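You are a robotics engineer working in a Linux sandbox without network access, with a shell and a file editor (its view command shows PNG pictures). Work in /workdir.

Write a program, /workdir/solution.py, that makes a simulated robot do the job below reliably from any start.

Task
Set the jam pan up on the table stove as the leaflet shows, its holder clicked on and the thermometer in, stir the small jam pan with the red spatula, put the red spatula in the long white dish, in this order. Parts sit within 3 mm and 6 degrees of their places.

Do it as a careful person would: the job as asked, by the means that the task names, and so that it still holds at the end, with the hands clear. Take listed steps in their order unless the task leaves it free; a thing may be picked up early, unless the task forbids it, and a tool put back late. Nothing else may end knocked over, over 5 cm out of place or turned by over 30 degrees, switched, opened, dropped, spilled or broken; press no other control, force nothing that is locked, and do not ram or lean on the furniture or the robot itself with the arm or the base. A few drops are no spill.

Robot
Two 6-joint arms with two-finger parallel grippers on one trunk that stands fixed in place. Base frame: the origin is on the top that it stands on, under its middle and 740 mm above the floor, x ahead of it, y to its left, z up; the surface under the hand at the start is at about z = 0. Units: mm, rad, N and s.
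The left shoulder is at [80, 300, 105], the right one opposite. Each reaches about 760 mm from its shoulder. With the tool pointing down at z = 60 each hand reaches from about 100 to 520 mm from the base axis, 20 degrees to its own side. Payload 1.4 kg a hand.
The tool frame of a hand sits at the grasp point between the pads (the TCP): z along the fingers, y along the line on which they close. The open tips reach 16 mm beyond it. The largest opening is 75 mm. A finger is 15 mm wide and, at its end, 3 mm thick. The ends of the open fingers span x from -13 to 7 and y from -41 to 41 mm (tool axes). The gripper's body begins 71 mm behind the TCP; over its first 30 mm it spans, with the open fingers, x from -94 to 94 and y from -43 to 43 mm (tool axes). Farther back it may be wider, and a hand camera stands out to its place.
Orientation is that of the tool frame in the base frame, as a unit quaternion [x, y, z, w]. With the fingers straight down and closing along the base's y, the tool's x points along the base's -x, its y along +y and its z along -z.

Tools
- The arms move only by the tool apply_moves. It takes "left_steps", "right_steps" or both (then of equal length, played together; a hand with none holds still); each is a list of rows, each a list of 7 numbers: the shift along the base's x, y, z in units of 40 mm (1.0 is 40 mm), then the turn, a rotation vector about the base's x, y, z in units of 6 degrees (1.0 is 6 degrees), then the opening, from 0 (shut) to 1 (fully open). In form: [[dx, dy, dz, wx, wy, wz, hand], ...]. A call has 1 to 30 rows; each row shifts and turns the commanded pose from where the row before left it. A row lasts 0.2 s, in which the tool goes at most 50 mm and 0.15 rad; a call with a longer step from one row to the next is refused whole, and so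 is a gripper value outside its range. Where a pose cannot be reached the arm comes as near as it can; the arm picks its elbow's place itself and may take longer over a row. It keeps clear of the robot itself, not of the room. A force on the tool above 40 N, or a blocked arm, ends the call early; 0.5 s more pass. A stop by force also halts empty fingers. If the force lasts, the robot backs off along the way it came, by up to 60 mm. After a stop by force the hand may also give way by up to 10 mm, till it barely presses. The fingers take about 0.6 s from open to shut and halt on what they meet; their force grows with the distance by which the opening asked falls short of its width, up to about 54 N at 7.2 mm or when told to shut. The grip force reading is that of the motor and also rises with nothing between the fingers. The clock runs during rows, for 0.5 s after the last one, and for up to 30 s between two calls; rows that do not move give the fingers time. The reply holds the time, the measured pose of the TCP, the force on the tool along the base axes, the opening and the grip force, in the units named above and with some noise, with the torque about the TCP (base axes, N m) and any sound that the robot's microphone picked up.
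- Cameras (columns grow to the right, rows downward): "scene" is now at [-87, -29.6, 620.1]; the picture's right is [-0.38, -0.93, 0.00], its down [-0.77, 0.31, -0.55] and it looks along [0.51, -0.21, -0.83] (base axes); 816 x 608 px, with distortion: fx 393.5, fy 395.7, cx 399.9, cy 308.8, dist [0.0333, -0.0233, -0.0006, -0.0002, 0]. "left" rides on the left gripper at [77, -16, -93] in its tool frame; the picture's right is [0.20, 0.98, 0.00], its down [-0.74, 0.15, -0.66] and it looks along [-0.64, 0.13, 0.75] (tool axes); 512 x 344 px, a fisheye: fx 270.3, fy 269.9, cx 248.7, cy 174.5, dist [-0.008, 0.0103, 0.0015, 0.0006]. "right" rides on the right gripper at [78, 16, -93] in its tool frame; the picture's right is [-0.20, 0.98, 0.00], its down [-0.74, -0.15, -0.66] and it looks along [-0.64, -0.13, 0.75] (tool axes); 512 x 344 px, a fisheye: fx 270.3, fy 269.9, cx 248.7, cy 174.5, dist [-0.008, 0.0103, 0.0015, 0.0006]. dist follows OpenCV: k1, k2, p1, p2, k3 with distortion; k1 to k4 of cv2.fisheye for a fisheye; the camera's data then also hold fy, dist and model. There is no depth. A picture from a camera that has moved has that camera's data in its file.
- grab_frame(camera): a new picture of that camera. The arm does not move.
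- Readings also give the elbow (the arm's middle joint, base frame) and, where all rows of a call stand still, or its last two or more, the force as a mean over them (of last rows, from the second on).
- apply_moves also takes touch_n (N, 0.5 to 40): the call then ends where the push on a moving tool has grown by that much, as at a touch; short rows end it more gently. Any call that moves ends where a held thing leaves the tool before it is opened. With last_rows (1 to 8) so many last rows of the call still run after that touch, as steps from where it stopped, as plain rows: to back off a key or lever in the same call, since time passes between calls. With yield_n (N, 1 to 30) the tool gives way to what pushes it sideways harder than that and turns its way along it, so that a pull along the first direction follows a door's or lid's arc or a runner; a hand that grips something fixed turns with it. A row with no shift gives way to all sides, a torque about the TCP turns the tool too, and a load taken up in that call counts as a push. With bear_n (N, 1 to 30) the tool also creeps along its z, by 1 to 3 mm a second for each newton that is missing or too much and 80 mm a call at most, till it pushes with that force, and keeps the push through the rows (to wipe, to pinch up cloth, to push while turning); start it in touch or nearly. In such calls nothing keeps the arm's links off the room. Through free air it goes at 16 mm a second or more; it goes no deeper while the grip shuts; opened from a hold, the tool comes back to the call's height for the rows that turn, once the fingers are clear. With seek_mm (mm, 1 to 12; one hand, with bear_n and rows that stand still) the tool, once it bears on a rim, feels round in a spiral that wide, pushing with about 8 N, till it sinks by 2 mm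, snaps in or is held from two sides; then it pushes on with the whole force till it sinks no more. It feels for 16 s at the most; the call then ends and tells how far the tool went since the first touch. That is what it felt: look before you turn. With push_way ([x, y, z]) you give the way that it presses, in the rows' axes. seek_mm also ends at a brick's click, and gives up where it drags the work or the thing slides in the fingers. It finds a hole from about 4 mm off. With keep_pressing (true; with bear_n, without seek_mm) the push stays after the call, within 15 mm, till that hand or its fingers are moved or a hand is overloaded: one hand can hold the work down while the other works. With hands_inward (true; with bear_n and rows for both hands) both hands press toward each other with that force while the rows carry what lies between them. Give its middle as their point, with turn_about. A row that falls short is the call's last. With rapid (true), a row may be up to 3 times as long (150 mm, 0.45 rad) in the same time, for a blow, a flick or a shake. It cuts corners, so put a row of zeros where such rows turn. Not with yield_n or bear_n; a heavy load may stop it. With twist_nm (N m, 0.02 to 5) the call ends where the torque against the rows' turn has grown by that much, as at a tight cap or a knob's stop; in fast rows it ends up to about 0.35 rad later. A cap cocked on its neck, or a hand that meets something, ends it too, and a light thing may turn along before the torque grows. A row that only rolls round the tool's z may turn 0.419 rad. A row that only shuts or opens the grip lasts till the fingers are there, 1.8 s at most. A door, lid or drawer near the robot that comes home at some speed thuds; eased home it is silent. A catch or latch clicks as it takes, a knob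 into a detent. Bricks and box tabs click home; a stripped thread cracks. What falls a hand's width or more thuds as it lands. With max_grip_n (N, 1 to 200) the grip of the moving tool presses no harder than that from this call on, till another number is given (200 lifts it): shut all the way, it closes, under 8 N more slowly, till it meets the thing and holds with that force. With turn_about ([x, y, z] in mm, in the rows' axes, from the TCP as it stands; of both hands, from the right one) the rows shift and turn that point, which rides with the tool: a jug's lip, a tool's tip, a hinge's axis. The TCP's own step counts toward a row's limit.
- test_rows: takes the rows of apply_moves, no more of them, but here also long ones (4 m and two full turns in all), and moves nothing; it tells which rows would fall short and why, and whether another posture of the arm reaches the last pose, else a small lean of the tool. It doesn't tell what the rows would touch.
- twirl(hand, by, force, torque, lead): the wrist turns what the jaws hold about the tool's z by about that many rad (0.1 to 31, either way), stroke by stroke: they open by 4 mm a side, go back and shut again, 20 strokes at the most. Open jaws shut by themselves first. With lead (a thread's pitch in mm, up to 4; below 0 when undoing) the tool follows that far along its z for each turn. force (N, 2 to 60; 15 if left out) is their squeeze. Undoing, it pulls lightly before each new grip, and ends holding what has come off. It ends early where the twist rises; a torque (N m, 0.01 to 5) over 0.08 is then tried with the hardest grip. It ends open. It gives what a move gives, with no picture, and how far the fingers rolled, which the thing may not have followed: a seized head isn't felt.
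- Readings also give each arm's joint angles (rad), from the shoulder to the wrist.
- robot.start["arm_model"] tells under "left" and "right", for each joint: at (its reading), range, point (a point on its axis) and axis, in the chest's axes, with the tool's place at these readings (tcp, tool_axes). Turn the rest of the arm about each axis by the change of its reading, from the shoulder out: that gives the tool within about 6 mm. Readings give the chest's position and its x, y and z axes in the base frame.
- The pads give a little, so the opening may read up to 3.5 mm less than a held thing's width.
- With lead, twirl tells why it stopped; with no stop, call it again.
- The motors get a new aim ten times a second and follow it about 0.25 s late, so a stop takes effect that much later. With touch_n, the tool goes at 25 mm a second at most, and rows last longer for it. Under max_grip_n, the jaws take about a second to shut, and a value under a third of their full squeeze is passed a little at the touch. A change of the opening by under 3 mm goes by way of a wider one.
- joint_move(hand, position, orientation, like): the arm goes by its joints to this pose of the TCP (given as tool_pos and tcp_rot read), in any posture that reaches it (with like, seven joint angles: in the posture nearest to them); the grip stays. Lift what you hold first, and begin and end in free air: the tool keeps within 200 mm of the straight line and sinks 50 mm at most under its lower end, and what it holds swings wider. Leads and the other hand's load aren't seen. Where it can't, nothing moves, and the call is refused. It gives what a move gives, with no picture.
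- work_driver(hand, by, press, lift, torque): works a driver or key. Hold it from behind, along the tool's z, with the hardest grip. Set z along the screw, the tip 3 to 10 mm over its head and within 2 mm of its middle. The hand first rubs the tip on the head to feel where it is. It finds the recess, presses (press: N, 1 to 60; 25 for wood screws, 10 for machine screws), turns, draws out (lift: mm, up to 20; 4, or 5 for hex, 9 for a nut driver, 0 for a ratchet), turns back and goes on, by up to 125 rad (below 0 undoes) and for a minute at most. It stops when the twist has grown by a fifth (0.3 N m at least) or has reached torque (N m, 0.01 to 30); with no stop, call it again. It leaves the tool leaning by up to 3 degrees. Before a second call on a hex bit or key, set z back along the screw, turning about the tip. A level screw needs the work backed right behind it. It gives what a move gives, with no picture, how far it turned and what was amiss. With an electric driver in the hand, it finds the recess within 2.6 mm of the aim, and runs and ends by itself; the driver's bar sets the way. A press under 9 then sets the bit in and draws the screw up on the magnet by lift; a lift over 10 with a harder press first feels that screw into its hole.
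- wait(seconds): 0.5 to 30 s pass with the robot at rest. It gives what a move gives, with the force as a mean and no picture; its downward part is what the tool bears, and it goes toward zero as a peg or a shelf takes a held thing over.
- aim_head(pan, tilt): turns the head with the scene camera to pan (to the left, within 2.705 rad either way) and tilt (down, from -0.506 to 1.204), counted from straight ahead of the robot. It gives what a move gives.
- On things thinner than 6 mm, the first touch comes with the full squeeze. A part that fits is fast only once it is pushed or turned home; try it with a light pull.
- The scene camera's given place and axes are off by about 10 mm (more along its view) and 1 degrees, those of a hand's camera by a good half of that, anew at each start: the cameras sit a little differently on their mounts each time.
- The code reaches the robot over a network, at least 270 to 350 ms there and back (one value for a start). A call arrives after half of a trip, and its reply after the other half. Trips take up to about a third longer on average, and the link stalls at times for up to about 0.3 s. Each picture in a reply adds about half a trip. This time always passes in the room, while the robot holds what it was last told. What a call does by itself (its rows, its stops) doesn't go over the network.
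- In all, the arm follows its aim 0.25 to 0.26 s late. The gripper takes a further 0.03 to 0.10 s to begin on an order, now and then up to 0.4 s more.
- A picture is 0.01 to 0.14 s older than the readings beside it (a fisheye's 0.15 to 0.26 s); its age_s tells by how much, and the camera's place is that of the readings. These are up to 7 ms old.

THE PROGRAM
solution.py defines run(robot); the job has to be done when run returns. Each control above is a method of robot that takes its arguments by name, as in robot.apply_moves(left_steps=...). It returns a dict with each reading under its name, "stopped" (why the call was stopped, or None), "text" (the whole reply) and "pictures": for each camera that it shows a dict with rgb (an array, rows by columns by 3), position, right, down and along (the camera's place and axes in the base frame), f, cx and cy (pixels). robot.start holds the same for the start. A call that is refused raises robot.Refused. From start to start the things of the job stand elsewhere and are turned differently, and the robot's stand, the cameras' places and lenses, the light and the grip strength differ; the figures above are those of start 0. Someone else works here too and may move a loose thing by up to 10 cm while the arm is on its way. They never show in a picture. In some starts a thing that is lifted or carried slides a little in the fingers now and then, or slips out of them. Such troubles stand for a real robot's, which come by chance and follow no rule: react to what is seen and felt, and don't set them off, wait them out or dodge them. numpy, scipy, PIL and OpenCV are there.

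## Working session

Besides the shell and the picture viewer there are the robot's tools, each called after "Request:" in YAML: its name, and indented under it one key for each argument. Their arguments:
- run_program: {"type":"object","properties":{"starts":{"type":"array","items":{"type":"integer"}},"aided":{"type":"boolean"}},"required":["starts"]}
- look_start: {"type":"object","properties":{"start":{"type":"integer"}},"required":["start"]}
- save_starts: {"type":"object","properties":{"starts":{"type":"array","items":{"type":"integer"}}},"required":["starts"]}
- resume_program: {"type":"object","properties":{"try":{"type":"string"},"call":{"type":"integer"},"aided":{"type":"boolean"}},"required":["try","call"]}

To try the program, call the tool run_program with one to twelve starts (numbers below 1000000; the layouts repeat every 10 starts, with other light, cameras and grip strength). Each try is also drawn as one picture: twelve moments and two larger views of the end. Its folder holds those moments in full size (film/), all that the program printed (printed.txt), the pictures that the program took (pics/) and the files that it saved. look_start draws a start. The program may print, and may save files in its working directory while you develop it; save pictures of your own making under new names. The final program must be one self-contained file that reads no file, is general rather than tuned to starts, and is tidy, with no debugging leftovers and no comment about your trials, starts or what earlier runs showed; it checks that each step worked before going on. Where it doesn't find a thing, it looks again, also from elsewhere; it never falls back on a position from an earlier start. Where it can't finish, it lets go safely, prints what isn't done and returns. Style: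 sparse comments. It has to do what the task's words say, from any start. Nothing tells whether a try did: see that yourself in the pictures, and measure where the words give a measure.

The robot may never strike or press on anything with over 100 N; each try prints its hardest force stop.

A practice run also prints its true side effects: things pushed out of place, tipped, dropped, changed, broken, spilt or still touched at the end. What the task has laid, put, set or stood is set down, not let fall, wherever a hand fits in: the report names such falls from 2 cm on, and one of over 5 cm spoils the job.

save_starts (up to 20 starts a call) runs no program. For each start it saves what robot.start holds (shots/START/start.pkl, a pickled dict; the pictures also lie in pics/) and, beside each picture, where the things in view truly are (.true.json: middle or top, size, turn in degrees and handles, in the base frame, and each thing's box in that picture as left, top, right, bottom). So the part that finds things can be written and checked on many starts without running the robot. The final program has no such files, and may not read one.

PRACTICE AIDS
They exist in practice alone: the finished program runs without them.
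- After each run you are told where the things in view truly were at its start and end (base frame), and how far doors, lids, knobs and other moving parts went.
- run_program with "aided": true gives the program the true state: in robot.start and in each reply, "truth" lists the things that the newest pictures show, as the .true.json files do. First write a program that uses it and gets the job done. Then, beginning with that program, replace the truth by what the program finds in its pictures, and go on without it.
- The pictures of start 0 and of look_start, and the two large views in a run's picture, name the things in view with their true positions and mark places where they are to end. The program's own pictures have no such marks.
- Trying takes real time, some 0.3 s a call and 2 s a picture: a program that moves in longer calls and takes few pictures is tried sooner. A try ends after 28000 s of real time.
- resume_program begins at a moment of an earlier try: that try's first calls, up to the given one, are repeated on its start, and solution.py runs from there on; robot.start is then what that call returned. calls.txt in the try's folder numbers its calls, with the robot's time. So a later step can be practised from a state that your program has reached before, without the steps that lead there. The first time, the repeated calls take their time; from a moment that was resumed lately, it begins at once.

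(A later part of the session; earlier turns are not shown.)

View /workdir/tmp/a.png

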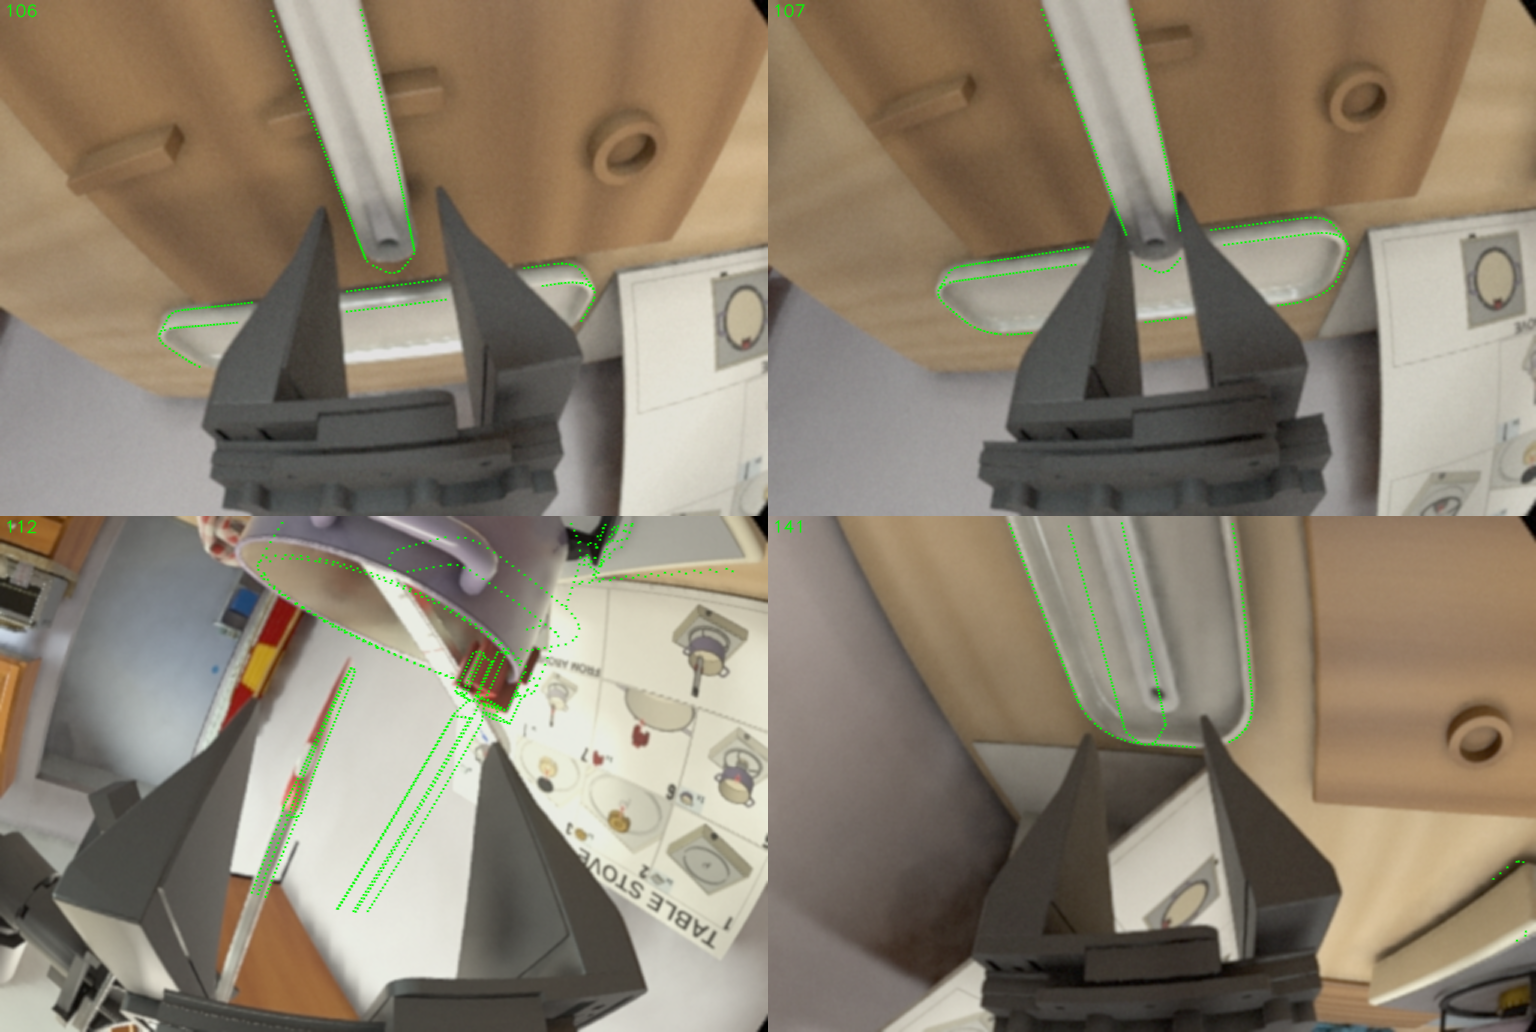

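```bash
cd /workdir && wc -l src/*.py && cat src/p1_geo.py src/p2_parts.py
```

```text
  203 src/p1_geo.py
  178 src/p2_parts.py
  425 src/p3_see.py
  143 src/p4_find.py
  293 src/p5_plan.py
  108 src/p6_move.py
  282 src/p7_job.py
 1632 total
"""Sets up the table stove with its jam pan, stirs the jam and lays the spatula in the dish.

Lengths are in mm and angles in rad; poses are 4 x 4 matrices in the base frame.
"""
from collections import namedtuple
from itertools import product

import cv2
import numpy as np
from scipy.ndimage import gaussian_filter1d, maximum_filter1d
from scipy.sparse.csgraph import dijkstra
from scipy.spatial.transform import Rotation

PI = np.pi
DEG = PI / 180
X_AXIS, Y_AXIS, UP = np.eye(3)
RANDOM = np.random.default_rng(0)
norm = np.linalg.norm


# Geometry

def unit(v):
    v = np.asarray(v, float)
    return v / (norm(v, axis=-1, keepdims=True) + 1e-12)


def wrap(a):
    return (a + PI) % (2 * PI) - PI


def circle(n):
    return np.arange(n) * 2 * PI / n


def rot(v):
    v = np.array(v, float)
    return Rotation.from_rotvec(v.reshape(-1, 3)).as_matrix().reshape(v.shape + (3,))


def pose(R=np.eye(3), p=(0, 0, 0)):
    T = np.zeros(np.broadcast_shapes(np.shape(R)[:-2], np.shape(p)[:-1]) + (4, 4))
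    T[..., :3, :3], T[..., :3, 3], T[..., 3, 3] = R, p, 1
    return T


def shift(x=0.0, y=0.0, z=0.0):
    return pose(p=np.stack(np.broadcast_arrays(x, y, z), -1))


def turn(axis, angle):
    return pose(rot(np.multiply.outer(angle, axis)))


def inv(T):
    R = np.swapaxes(T[..., :3, :3], -1, -2)
    return pose(R, -(R @ T[..., :3, 3:])[..., 0])


def xf(T, P):
    """Points P (n x 3) in each of the frames T."""
    return P @ np.swapaxes(T[..., :3, :3], -1, -2) + T[..., None, :3, 3]


def twist(x):
    return pose(rot(x[..., 3:]), x[..., :3])


def six(T):
    return np.r_[T[:3, 3], Rotation.from_matrix(T[:3, :3]).as_rotvec()]


def adjoint(T):
    R = T[:3, :3]
    return np.block([[R, np.cross(T[:3, 3], R.T).T], [np.zeros((3, 3)), R]])


def heading(T):
    return np.arctan2(T[..., 1, 0] - T[..., 0, 1], T[..., 0, 0] + T[..., 1, 1])


def spread(mm, degrees):
    return np.diag(np.r_[np.broadcast_to(mm, 3), np.broadcast_to(degrees, 3) * DEG] ** 2)


# The arms

SIDE = {"left": 1.0, "right": -1.0}
OTHER = {"left": "right", "right": "left"}
Q_LOW = np.array([-2.583, -1.536, 0.035, -1.536, 0.2, -2.059])
Q_HIGH = np.array([3.019, 2.059, 3.054, 1.536, 2.94, 2.059])
BACKLASH = np.radians([0.2, 0.04, 0.02, 0.06, 0.14, 0.17])
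TOOL_OFFSET, TOOL_NOISE = shift(-0.9), spread(0.8, 0.2)
LINK_WEIGHTS = [(1, 12.8, [0, 0, 132]), (2, 9.8, [120, 0, 55]), (3, 4.4, [60, 0, 5]), (4, 3.9, [35, 0, 0]),
                (5, 6.4, [85, 0, -15])]
MOUNT = {"left": pose(rot(np.radians([-34.34, -28.04, 74.67])), [77.5, -16, -93.2]),
         "right": pose(rot(np.radians([-29.51, -36.3, 96.8])), [77.5, 16, -93.2])}


def read_joints(reply, hand):
    return np.delete(reply[hand + "_joint angles"], 2)


def joint_axes(hand):
    s = SIDE[hand]
    return np.array([-s * UP, Y_AXIS, Y_AXIS, Y_AXIS, s * UP, -s * X_AXIS])


def link_frames(hand, q):
    offsets = [[60, 300 * SIDE[hand], 105], [20, 0, 0], [0, 0, 264], [245, 0, 60], [74, 0, 0], [0, 0, 0]]
    angles = q - np.array([0, 0, PI / 2, 0, PI / 2, 0])
    frames = [np.eye(4)]
    for i, axis in enumerate(joint_axes(hand)):
        frames.append(frames[-1] @ pose(rot(angles[..., i, None] * axis), offsets[i]))
    return frames[1:] + [frames[-1] @ shift(166.3, 0, -44) @ turn(Y_AXIS, PI / 2)]


def fk(hand, q):
    return link_frames(hand, q)[-1]


def ik(hand, T):
    """Joint angles for tool poses, and how much nearer or farther the wrist could be."""
    s, R = SIDE[hand], T[..., :3, :3]
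    wrist = T[..., :3, 3] - 44 * R[..., 0] - 166.3 * R[..., 2] - [60, 300 * s, 105]
    yaw, radius = np.arctan2(wrist[..., 1], wrist[..., 0]), np.hypot(wrist[..., 0], wrist[..., 1])
    cos, sin = np.cos(yaw)[..., None], np.sin(yaw)[..., None]
    ahead, across = cos * R[..., 0, :] + sin * R[..., 1, :], cos * R[..., 1, :] - sin * R[..., 0, :]
    pitch = np.arctan2(-R[..., 2, 2], ahead[..., 2])
    x, z = radius - 20 - 74 * np.cos(pitch), wrist[..., 2] + 74 * np.sin(pitch)
    a, b, d = 264.0, np.hypot(245, 60), np.hypot(x, z)
    lean = np.arctan2(x, z) - np.arccos(np.clip((a * a + d * d - b * b) / (2 * a * d), -1, 1))
    fore = np.arctan2(a * np.cos(lean) - z, x - a * np.sin(lean)) + np.arctan2(60, 245)
    q = np.stack([-s * yaw, lean, fore - lean + PI / 2, wrap(pitch - fore),
                  PI / 2 + s * np.arcsin(np.clip(across[..., 2], -1, 1)),
                  -s * np.arctan2(across[..., 0], across[..., 1])], -1)
    return q, np.minimum(a + b - 4 - d, radius - 70)


def joint_twists(hand, frames):
    frames = np.array(frames[:6])
    axes = np.einsum("ijk,ik->ij", frames[:, :3, :3], joint_axes(hand))
    return np.c_[np.cross(frames[:, :3, 3], axes), axes].T


def torques(hand, q, weights):
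    """Joint torques in N m from weights, each given as link, newtons and place on that link."""
    frames = link_frames(hand, q)
    twists = joint_twists(hand, frames)
    return sum(-newtons * np.r_[UP, np.cross(xf(frames[link], np.array(at))[0], UP)] @ twists * (np.arange(6) <= link)
               for link, newtons, at in weights) / 1000


def own_load(hand, q):
    return torques(hand, q, LINK_WEIGHTS) - [0, 5, 5.3, 0.5, 0, 0]


def finger_back(z):
    return -5.8 - 0.888 * (14.8 - z)


def finger_thickness(z):
    return np.interp(z, [-53.3, -11.8, 14.8], [24.7, 7.5, 2.7])


def finger_balls(opening):
    return np.array([(x, side * (opening / 2 + y), z, 0.5)
                     for z, n in ((15.5, 2), (6, 3), (-6, 3), (-20, 3), (-36, 4), (-53, 4))
                     for x in np.linspace(finger_back(z), 7, n) for y in (0, finger_thickness(z)) for side in (1, -1)])


def palm_balls(hand):
    y = -18 * SIDE[hand]
    return np.array([(x, y, -82, 23) for x, y in product((-72, -40, -8), (-38, 0, 38))]
                    + [(-44, 0, -125, 32), (-44, 0, -166, 34), (85, y, -102, 20), (55, y * 0.7, -110, 12),
                       (25, y * 0.4, -116, 12), (0, y * 0.2, -120, 12)], float)


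def arm_balls(hand, q, carried):
    """Balls (x, y, z, radius) that cover an arm, followed by those that its tool carries."""
    frames = link_frames(hand, q)
    groups = [(1, np.array([(0, 0, z, 38) for z in (0, 55, 110, 165, 215)] + [(0, 0, 264, 50)])),
              (2, np.array([(45, 0, 50, 50), (100, 0, 60, 42), (150, 0, 60, 40), (200, 0, 60, 40), (245, 0, 60, 42)])),
              (3, np.array([(35, 0, 0, 36), (74, 0, 40, 40)])), (6, np.r_[palm_balls(hand), carried])]
    return np.concatenate([xf_balls(frames[i], balls) for i, balls in groups], -2)


def dots(P):
    return np.concatenate([P, 0 * P[..., :1]], -1)


def xf_balls(T, balls):
    centres = xf(T, balls[..., :3])
    return np.concatenate([centres, np.broadcast_to(balls[..., 3:], centres[..., :1].shape)], -1)


def ball_gap(a, b):
    """The least distance between two sets of balls."""
    p, q = a[..., :3], np.swapaxes(b[..., :3], -1, -2)
    squares = np.sum(p * p, -1, keepdims=True) + np.sum(q * q, -2, keepdims=True) - 2 * p @ q
    return (np.abs(squares) ** 0.5 - a[..., 3:] - b[..., None, :, 3]).min((-1, -2))


# Shapes

class Mesh:
    """Closed triangle pieces, each with a paint, and the edges that a camera can see on them."""

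    def __init__(self, *pieces):
        tris, ends, normals, paints = [], [], [], []
        for V, F, paint in pieces:
            V, where = np.unique(np.round(V, 4), axis=0, return_inverse=True)
            F = where.ravel()[F]
            N = np.cross(V[F[:, 1]] - V[F[:, 0]], V[F[:, 2]] - V[F[:, 0]])
            F, N = F[norm(N, axis=1) > 1e-6], N[norm(N, axis=1) > 1e-6]
            if np.sum(N * V[F[:, 0]]) < 0:
                F, N = F[:, ::-1], -N
            E = np.sort(np.concatenate([F[:, [0, 1]], F[:, [1, 2]], F[:, [2, 0]]]), axis=1)
            order = np.lexsort(E.T)
            E, N = E[order], unit(np.tile(N, (3, 1)))[order]
            i = np.flatnonzero((E[1:] == E[:-1]).all(1) & (np.sum(N[1:] * N[:-1], 1) < 0.9999))
            tris.append(V[F])
            ends.append(V[E[i]])
            normals.append(np.stack([N[i], N[i + 1]], 1))
            paints += [paint] * len(i)
        self.tris, self.ends, self.normals = np.concatenate(tris), np.concatenate(ends), np.concatenate(normals)
        self.paints = np.array(paints)
        self.sharp = np.sum(self.normals[:, 0] * self.normals[:, 1], 1) < 0.6
        self.corners = np.unique(self.ends.reshape(-1, 3), axis=0)
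        self.middle = (self.corners.min(0) + self.corners.max(0)) / 2
        self.radius = norm(self.corners - self.middle, axis=1).max()
        dense = np.concatenate(np.linspace(self.ends[:, 0], self.ends[:, 1], 12))
        self.skin = dense[np.unique(dense // (self.radius / 5), axis=0, return_index=True)[1]]

    def edge_points(self, eye, spacing, most):
        """Points, directions, outward normals (zero on creases) and paints of the edges that face the eye."""
        a, b = self.ends[:, 0], self.ends[:, 1]
        front = np.einsum("ijk,ik->ij", self.normals, eye - a) > 0
        rim = front[:, 0] != front[:, 1]
        i = np.flatnonzero(rim | (self.sharp & front.all(1)))
        seen = norm(unit(a[i] - eye) - unit(b[i] - eye), axis=1)
        seen /= max(spacing, seen.sum() / most)
        total = np.r_[0, np.cumsum(seen)]
        at = np.arange(0.5, total[-1])
        k = np.searchsorted(total, at) - 1
        part, i = (at - total[k]) / seen[k], i[k]
        return (a[i] + part[:, None] * (b[i] - a[i]), unit(b[i] - a[i]), self.normals[i].sum(1) * rim[i, None],
                self.paints[i])


def loft(sections, paint, closed=False):
    S = np.asarray(sections, float)
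    n, m = S.shape[:2]
    i, j = np.meshgrid(np.arange(n if closed else n - 1), np.arange(m), indexing="ij")
    a, b, c, d = (((i + di) % n * m + (j + dj) % m).ravel() for di, dj in ((0, 0), (0, 1), (1, 1), (1, 0)))
    F = [np.c_[a, b, c], np.c_[a, c, d]]
    if not closed:
        k = np.arange(1, m - 1)
        F += [np.c_[0 * k, k + 1, k], np.c_[0 * k, k, k + 1] + (n - 1) * m]
    return S.reshape(-1, 3), np.concatenate(F), paint


def lathe(profile, paint, n=48):
    return loft([[(r * np.cos(a), r * np.sin(a), z) for r, z in profile] for a in circle(n)], paint, True)


def slab(x0, x1, y0, y1, z):
    return [(x0, y0, z), (x1, y0, z), (x1, y1, z), (x0, y1, z)]


def box(x0, x1, y0, y1, z0, z1, paint):
    return loft([slab(x0, x1, y0, y1, z) for z in (z0, z1)], paint)


def rounded(hx, hy, r, z, n=4):
    return [((hx - r) * sx + r * np.cos(a), (hy - r) * sy + r * np.sin(a), z)
            for k, (sx, sy) in enumerate(((1, 1), (-1, 1), (-1, -1), (1, -1)))
            for a in (k + np.linspace(0, 1, n)) * PI / 2]


def placed(piece, T):
    return xf(T, piece[0]), piece[1], piece[2]


def stove_mesh():
    top = 55.8
    return Mesh(loft([rounded(120.4, 120.4, 6, 7), rounded(120.4, 120.4, 6, 47.1), rounded(118.9, 118.9, 4.5, 50.6),
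                      rounded(115.4, 115.4, 1, 52.1)], "cream"),
                box(-111.1, 111.1, -111.1, 111.1, 40, top, "steel"),
                lathe([(91, top + 0.01), (94.2, top + 0.01), (94.2, top + 3), (92.1, top + 3)], "steel"),
                lathe([(0, top), (9.4, top), (9.4, top + 6.7), (8.4, top + 9.3), (0, top + 9.3)], "steel", 24),
                placed(lathe([(0, top), (2.2, top), (2.2, 68.5), (1, 72.5), (0, 72.5)], "white", 10), shift(0, -24.9)),
                placed(lathe([(0, 0), (13, 0), (12.6, 11), (0, 11)], "black", 20),
                       shift(72.5, -120.5, 29) @ turn(X_AXIS, PI / 2)))


def crown_mesh():
    gap = np.arcsin(5.9 / 28.8)
    outer = [(5.9, -20.2), *((28.8 * np.sin(a), -28.8 * np.cos(a)) for a in np.linspace(gap, 2 * PI - gap, 37)), (-5.9, -20.2)]
    inner = [(10.5 * np.sin(a), -10.5 * np.cos(a)) for a in np.r_[0, 0.3, np.linspace(0.62, 2 * PI - 0.62, 39), -0.3]]
    outer = [(0, -20.2), (3, -20.2), *outer, (-3, -20.2)]
    return Mesh(loft([[(*i, 0), (*o, 0), (*o, 16.5), (*i, 16.5)] for o, i in zip(outer, inner)], "brass", True))


def support_mesh():
    prong = loft([[(a, -2.9, low), (a, 2.9, low), (b, 2.9, high), (b, -2.9, high)]
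                  for a, low, b, high in ((82.4, 3, 86.5, 3), (82.4, 29, 86.5, 35.4), (36.5, 29, 36.5, 35.4))], "black")
    tip = loft([slab(79.9, 86.5, -2.9, 2.9, 35.4), slab(85.2, 86.5, -2.9, 2.9, 42.9)], "black")
    return Mesh(lathe([(81, 0), (88, 0), (88, 7.8), (81, 7.8)], "black"),
                *(placed(piece, T) for T in turn(UP, circle(4)) for piece in (prong, tip)))


def pan_mesh():
    path = np.array([(72, -29.1), (99.9, -23.6), (104.1, -21.4), (105.9, -17.6)])
    path = np.r_[path, path[::-1] * [1, -1]]
    ways = unit(np.diff(path, axis=0))
    ways = unit(np.r_[ways[:1], ways[1:] + ways[:-1], ways[-1:]])
    handle = loft([[(x + 4.2 * np.cos(a) * v, y - 4.2 * np.cos(a) * u, 67.7 + 4.2 * np.sin(a)) for a in circle(10)]
                   for (x, y), (u, v) in zip(path, ways)], "purple")
    wall = [(0, 0), (72.4, 0), (75.4, 3), (77.9, 75.5), (74.8, 75.5), (72.2, 8), (68.2, 4), (0, 4)]
    rib = lathe([(0, 53), (2.8, 54), (2.8, 73.5), (0, 74.5)], "red", 10)
    return Mesh(lathe(wall, "purple"), handle, placed(handle, turn(UP, PI)),
                *(placed(rib, shift(x, 79.3)) for x in (-13, 13)))


def holder_mesh():
    half = np.array([((9.1, -14.1), (9.1, -11.3)), ((17.9, -14.1), (15, -11.3)), ((17.9, 1.7), (15, -1.4))])
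    sleeve = [[(*a, 0), (*b, 0), (*b, 28.3), (*a, 28.3)] for a, b in np.r_[half, half[::-1] * [-1, 1]]]
    clip = [[(-9, *a), (9, *a), (9, *b), (-9, *b)]
            for a, b in (((2, 16.8), (2, 32.2)), ((9.4, 16.8), (13.6, 32.2)), ((12.1, 2.2), (13.6, 2.2)))]
    return Mesh(loft(sleeve, "red"), loft(clip, "red"))


def thermometer_mesh():
    return Mesh(loft([slab(-w, w, -t, t, z) for w, t, z in ((8.4, 1.5, 0), (13.9, 3.1, 10.8), (13.9, 3.1, 180))], "steel"),
                box(-11.6, 11.6, -3.4, -2, 12, 162.5, "white"), box(-14.4, 14.4, -5, 5, 168.5, 205, "black"))


def spatula_mesh():
    def ovals(*sizes):
        return [[(w * np.cos(a), t * np.sin(a), z) for a in circle(12)] for w, t, z in sizes]
    return Mesh(loft(ovals((19.4, 1, 0), (25.4, 1.5, 7), (26.4, 3, 58.4), (12.3, 5, 79.8)), "red"),
                loft(ovals((9.2, 4.1, 70), (9.2, 4.1, 243), (4.2, 3.1, 250)), "white"))


def dish_mesh():
    return Mesh(loft([rounded(141, 41, 25, 0, 7), rounded(145, 45, 29, 15, 7)], "white"))


def finger_mesh(side):
    def section(z):
        inner, outer, back = 0.0447 * (14.8 - z) - 0.08, finger_thickness(z), finger_back(z)
        return [(6.97, side * inner, z), (6.9, side * outer, z), (back + 2, side * outer * 0.6, z), (back, side * inner, z)]
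    return Mesh(loft([section(z) for z in (14.8, -11.8, -53.3, -75)], "black"))


def lid_mesh():
    profile = [(0, 0), (9, 0), (9, 6.3), (25.4, 6.3), (26.4, 7.3), (26.4, 13.7), (25.4, 14.7), (0, 16)]
    return Mesh(lathe(profile, "black", 36))


BOARD, PLATE, DISH_FLOOR = 10.0, 55.8, 4.0
LYING = turn(X_AXIS, -PI / 2)
# symmetry: the turns in which a body looks the same; rests: how it may lie on what is under it;
# slack: how far its height and tilt may differ from that (mm, degrees); clarity: the score of a true fit.
Part = namedtuple("Part", "mesh symmetry rests slack clarity")
PARTS = {
    "stove": Part(stove_mesh(), 4, [shift()], (0.5, 0.15), 0.30),
    "pan": Part(pan_mesh(), 2, [shift()], (1.5, 0.7), 0.42),
    "support": Part(support_mesh(), 4, [shift()], (1.5, 1), 0.48),
    "spatula": Part(spatula_mesh(), 1, [shift(z=17) @ LYING], (4, 1.5), 0.55),
    "lid": Part(lid_mesh(), 36, [shift(z=1.5)], (2, 2), 0.72),
    "dish": Part(dish_mesh(), 2, [shift()], (0.5, 0.2), 0.5),
    "thermometer": Part(thermometer_mesh(), 1, [shift(z=17) @ LYING], (4, 1.5), 0.4),
    "crown": Part(crown_mesh(), 36, [shift()], (1.5, 1), 0.42),
    "holder": Part(holder_mesh(), 1, [shift(z=13) @ turn(X_AXIS, 3 * DEG)], (4, 3), 0.37)}
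MESH = {name: part.mesh for name, part in PARTS.items()}
FINGERS = {1: finger_mesh(1), -1: finger_mesh(-1)}
PALM = Mesh(box(-80, 14, -75, 75, -130, -58, "black"))
```

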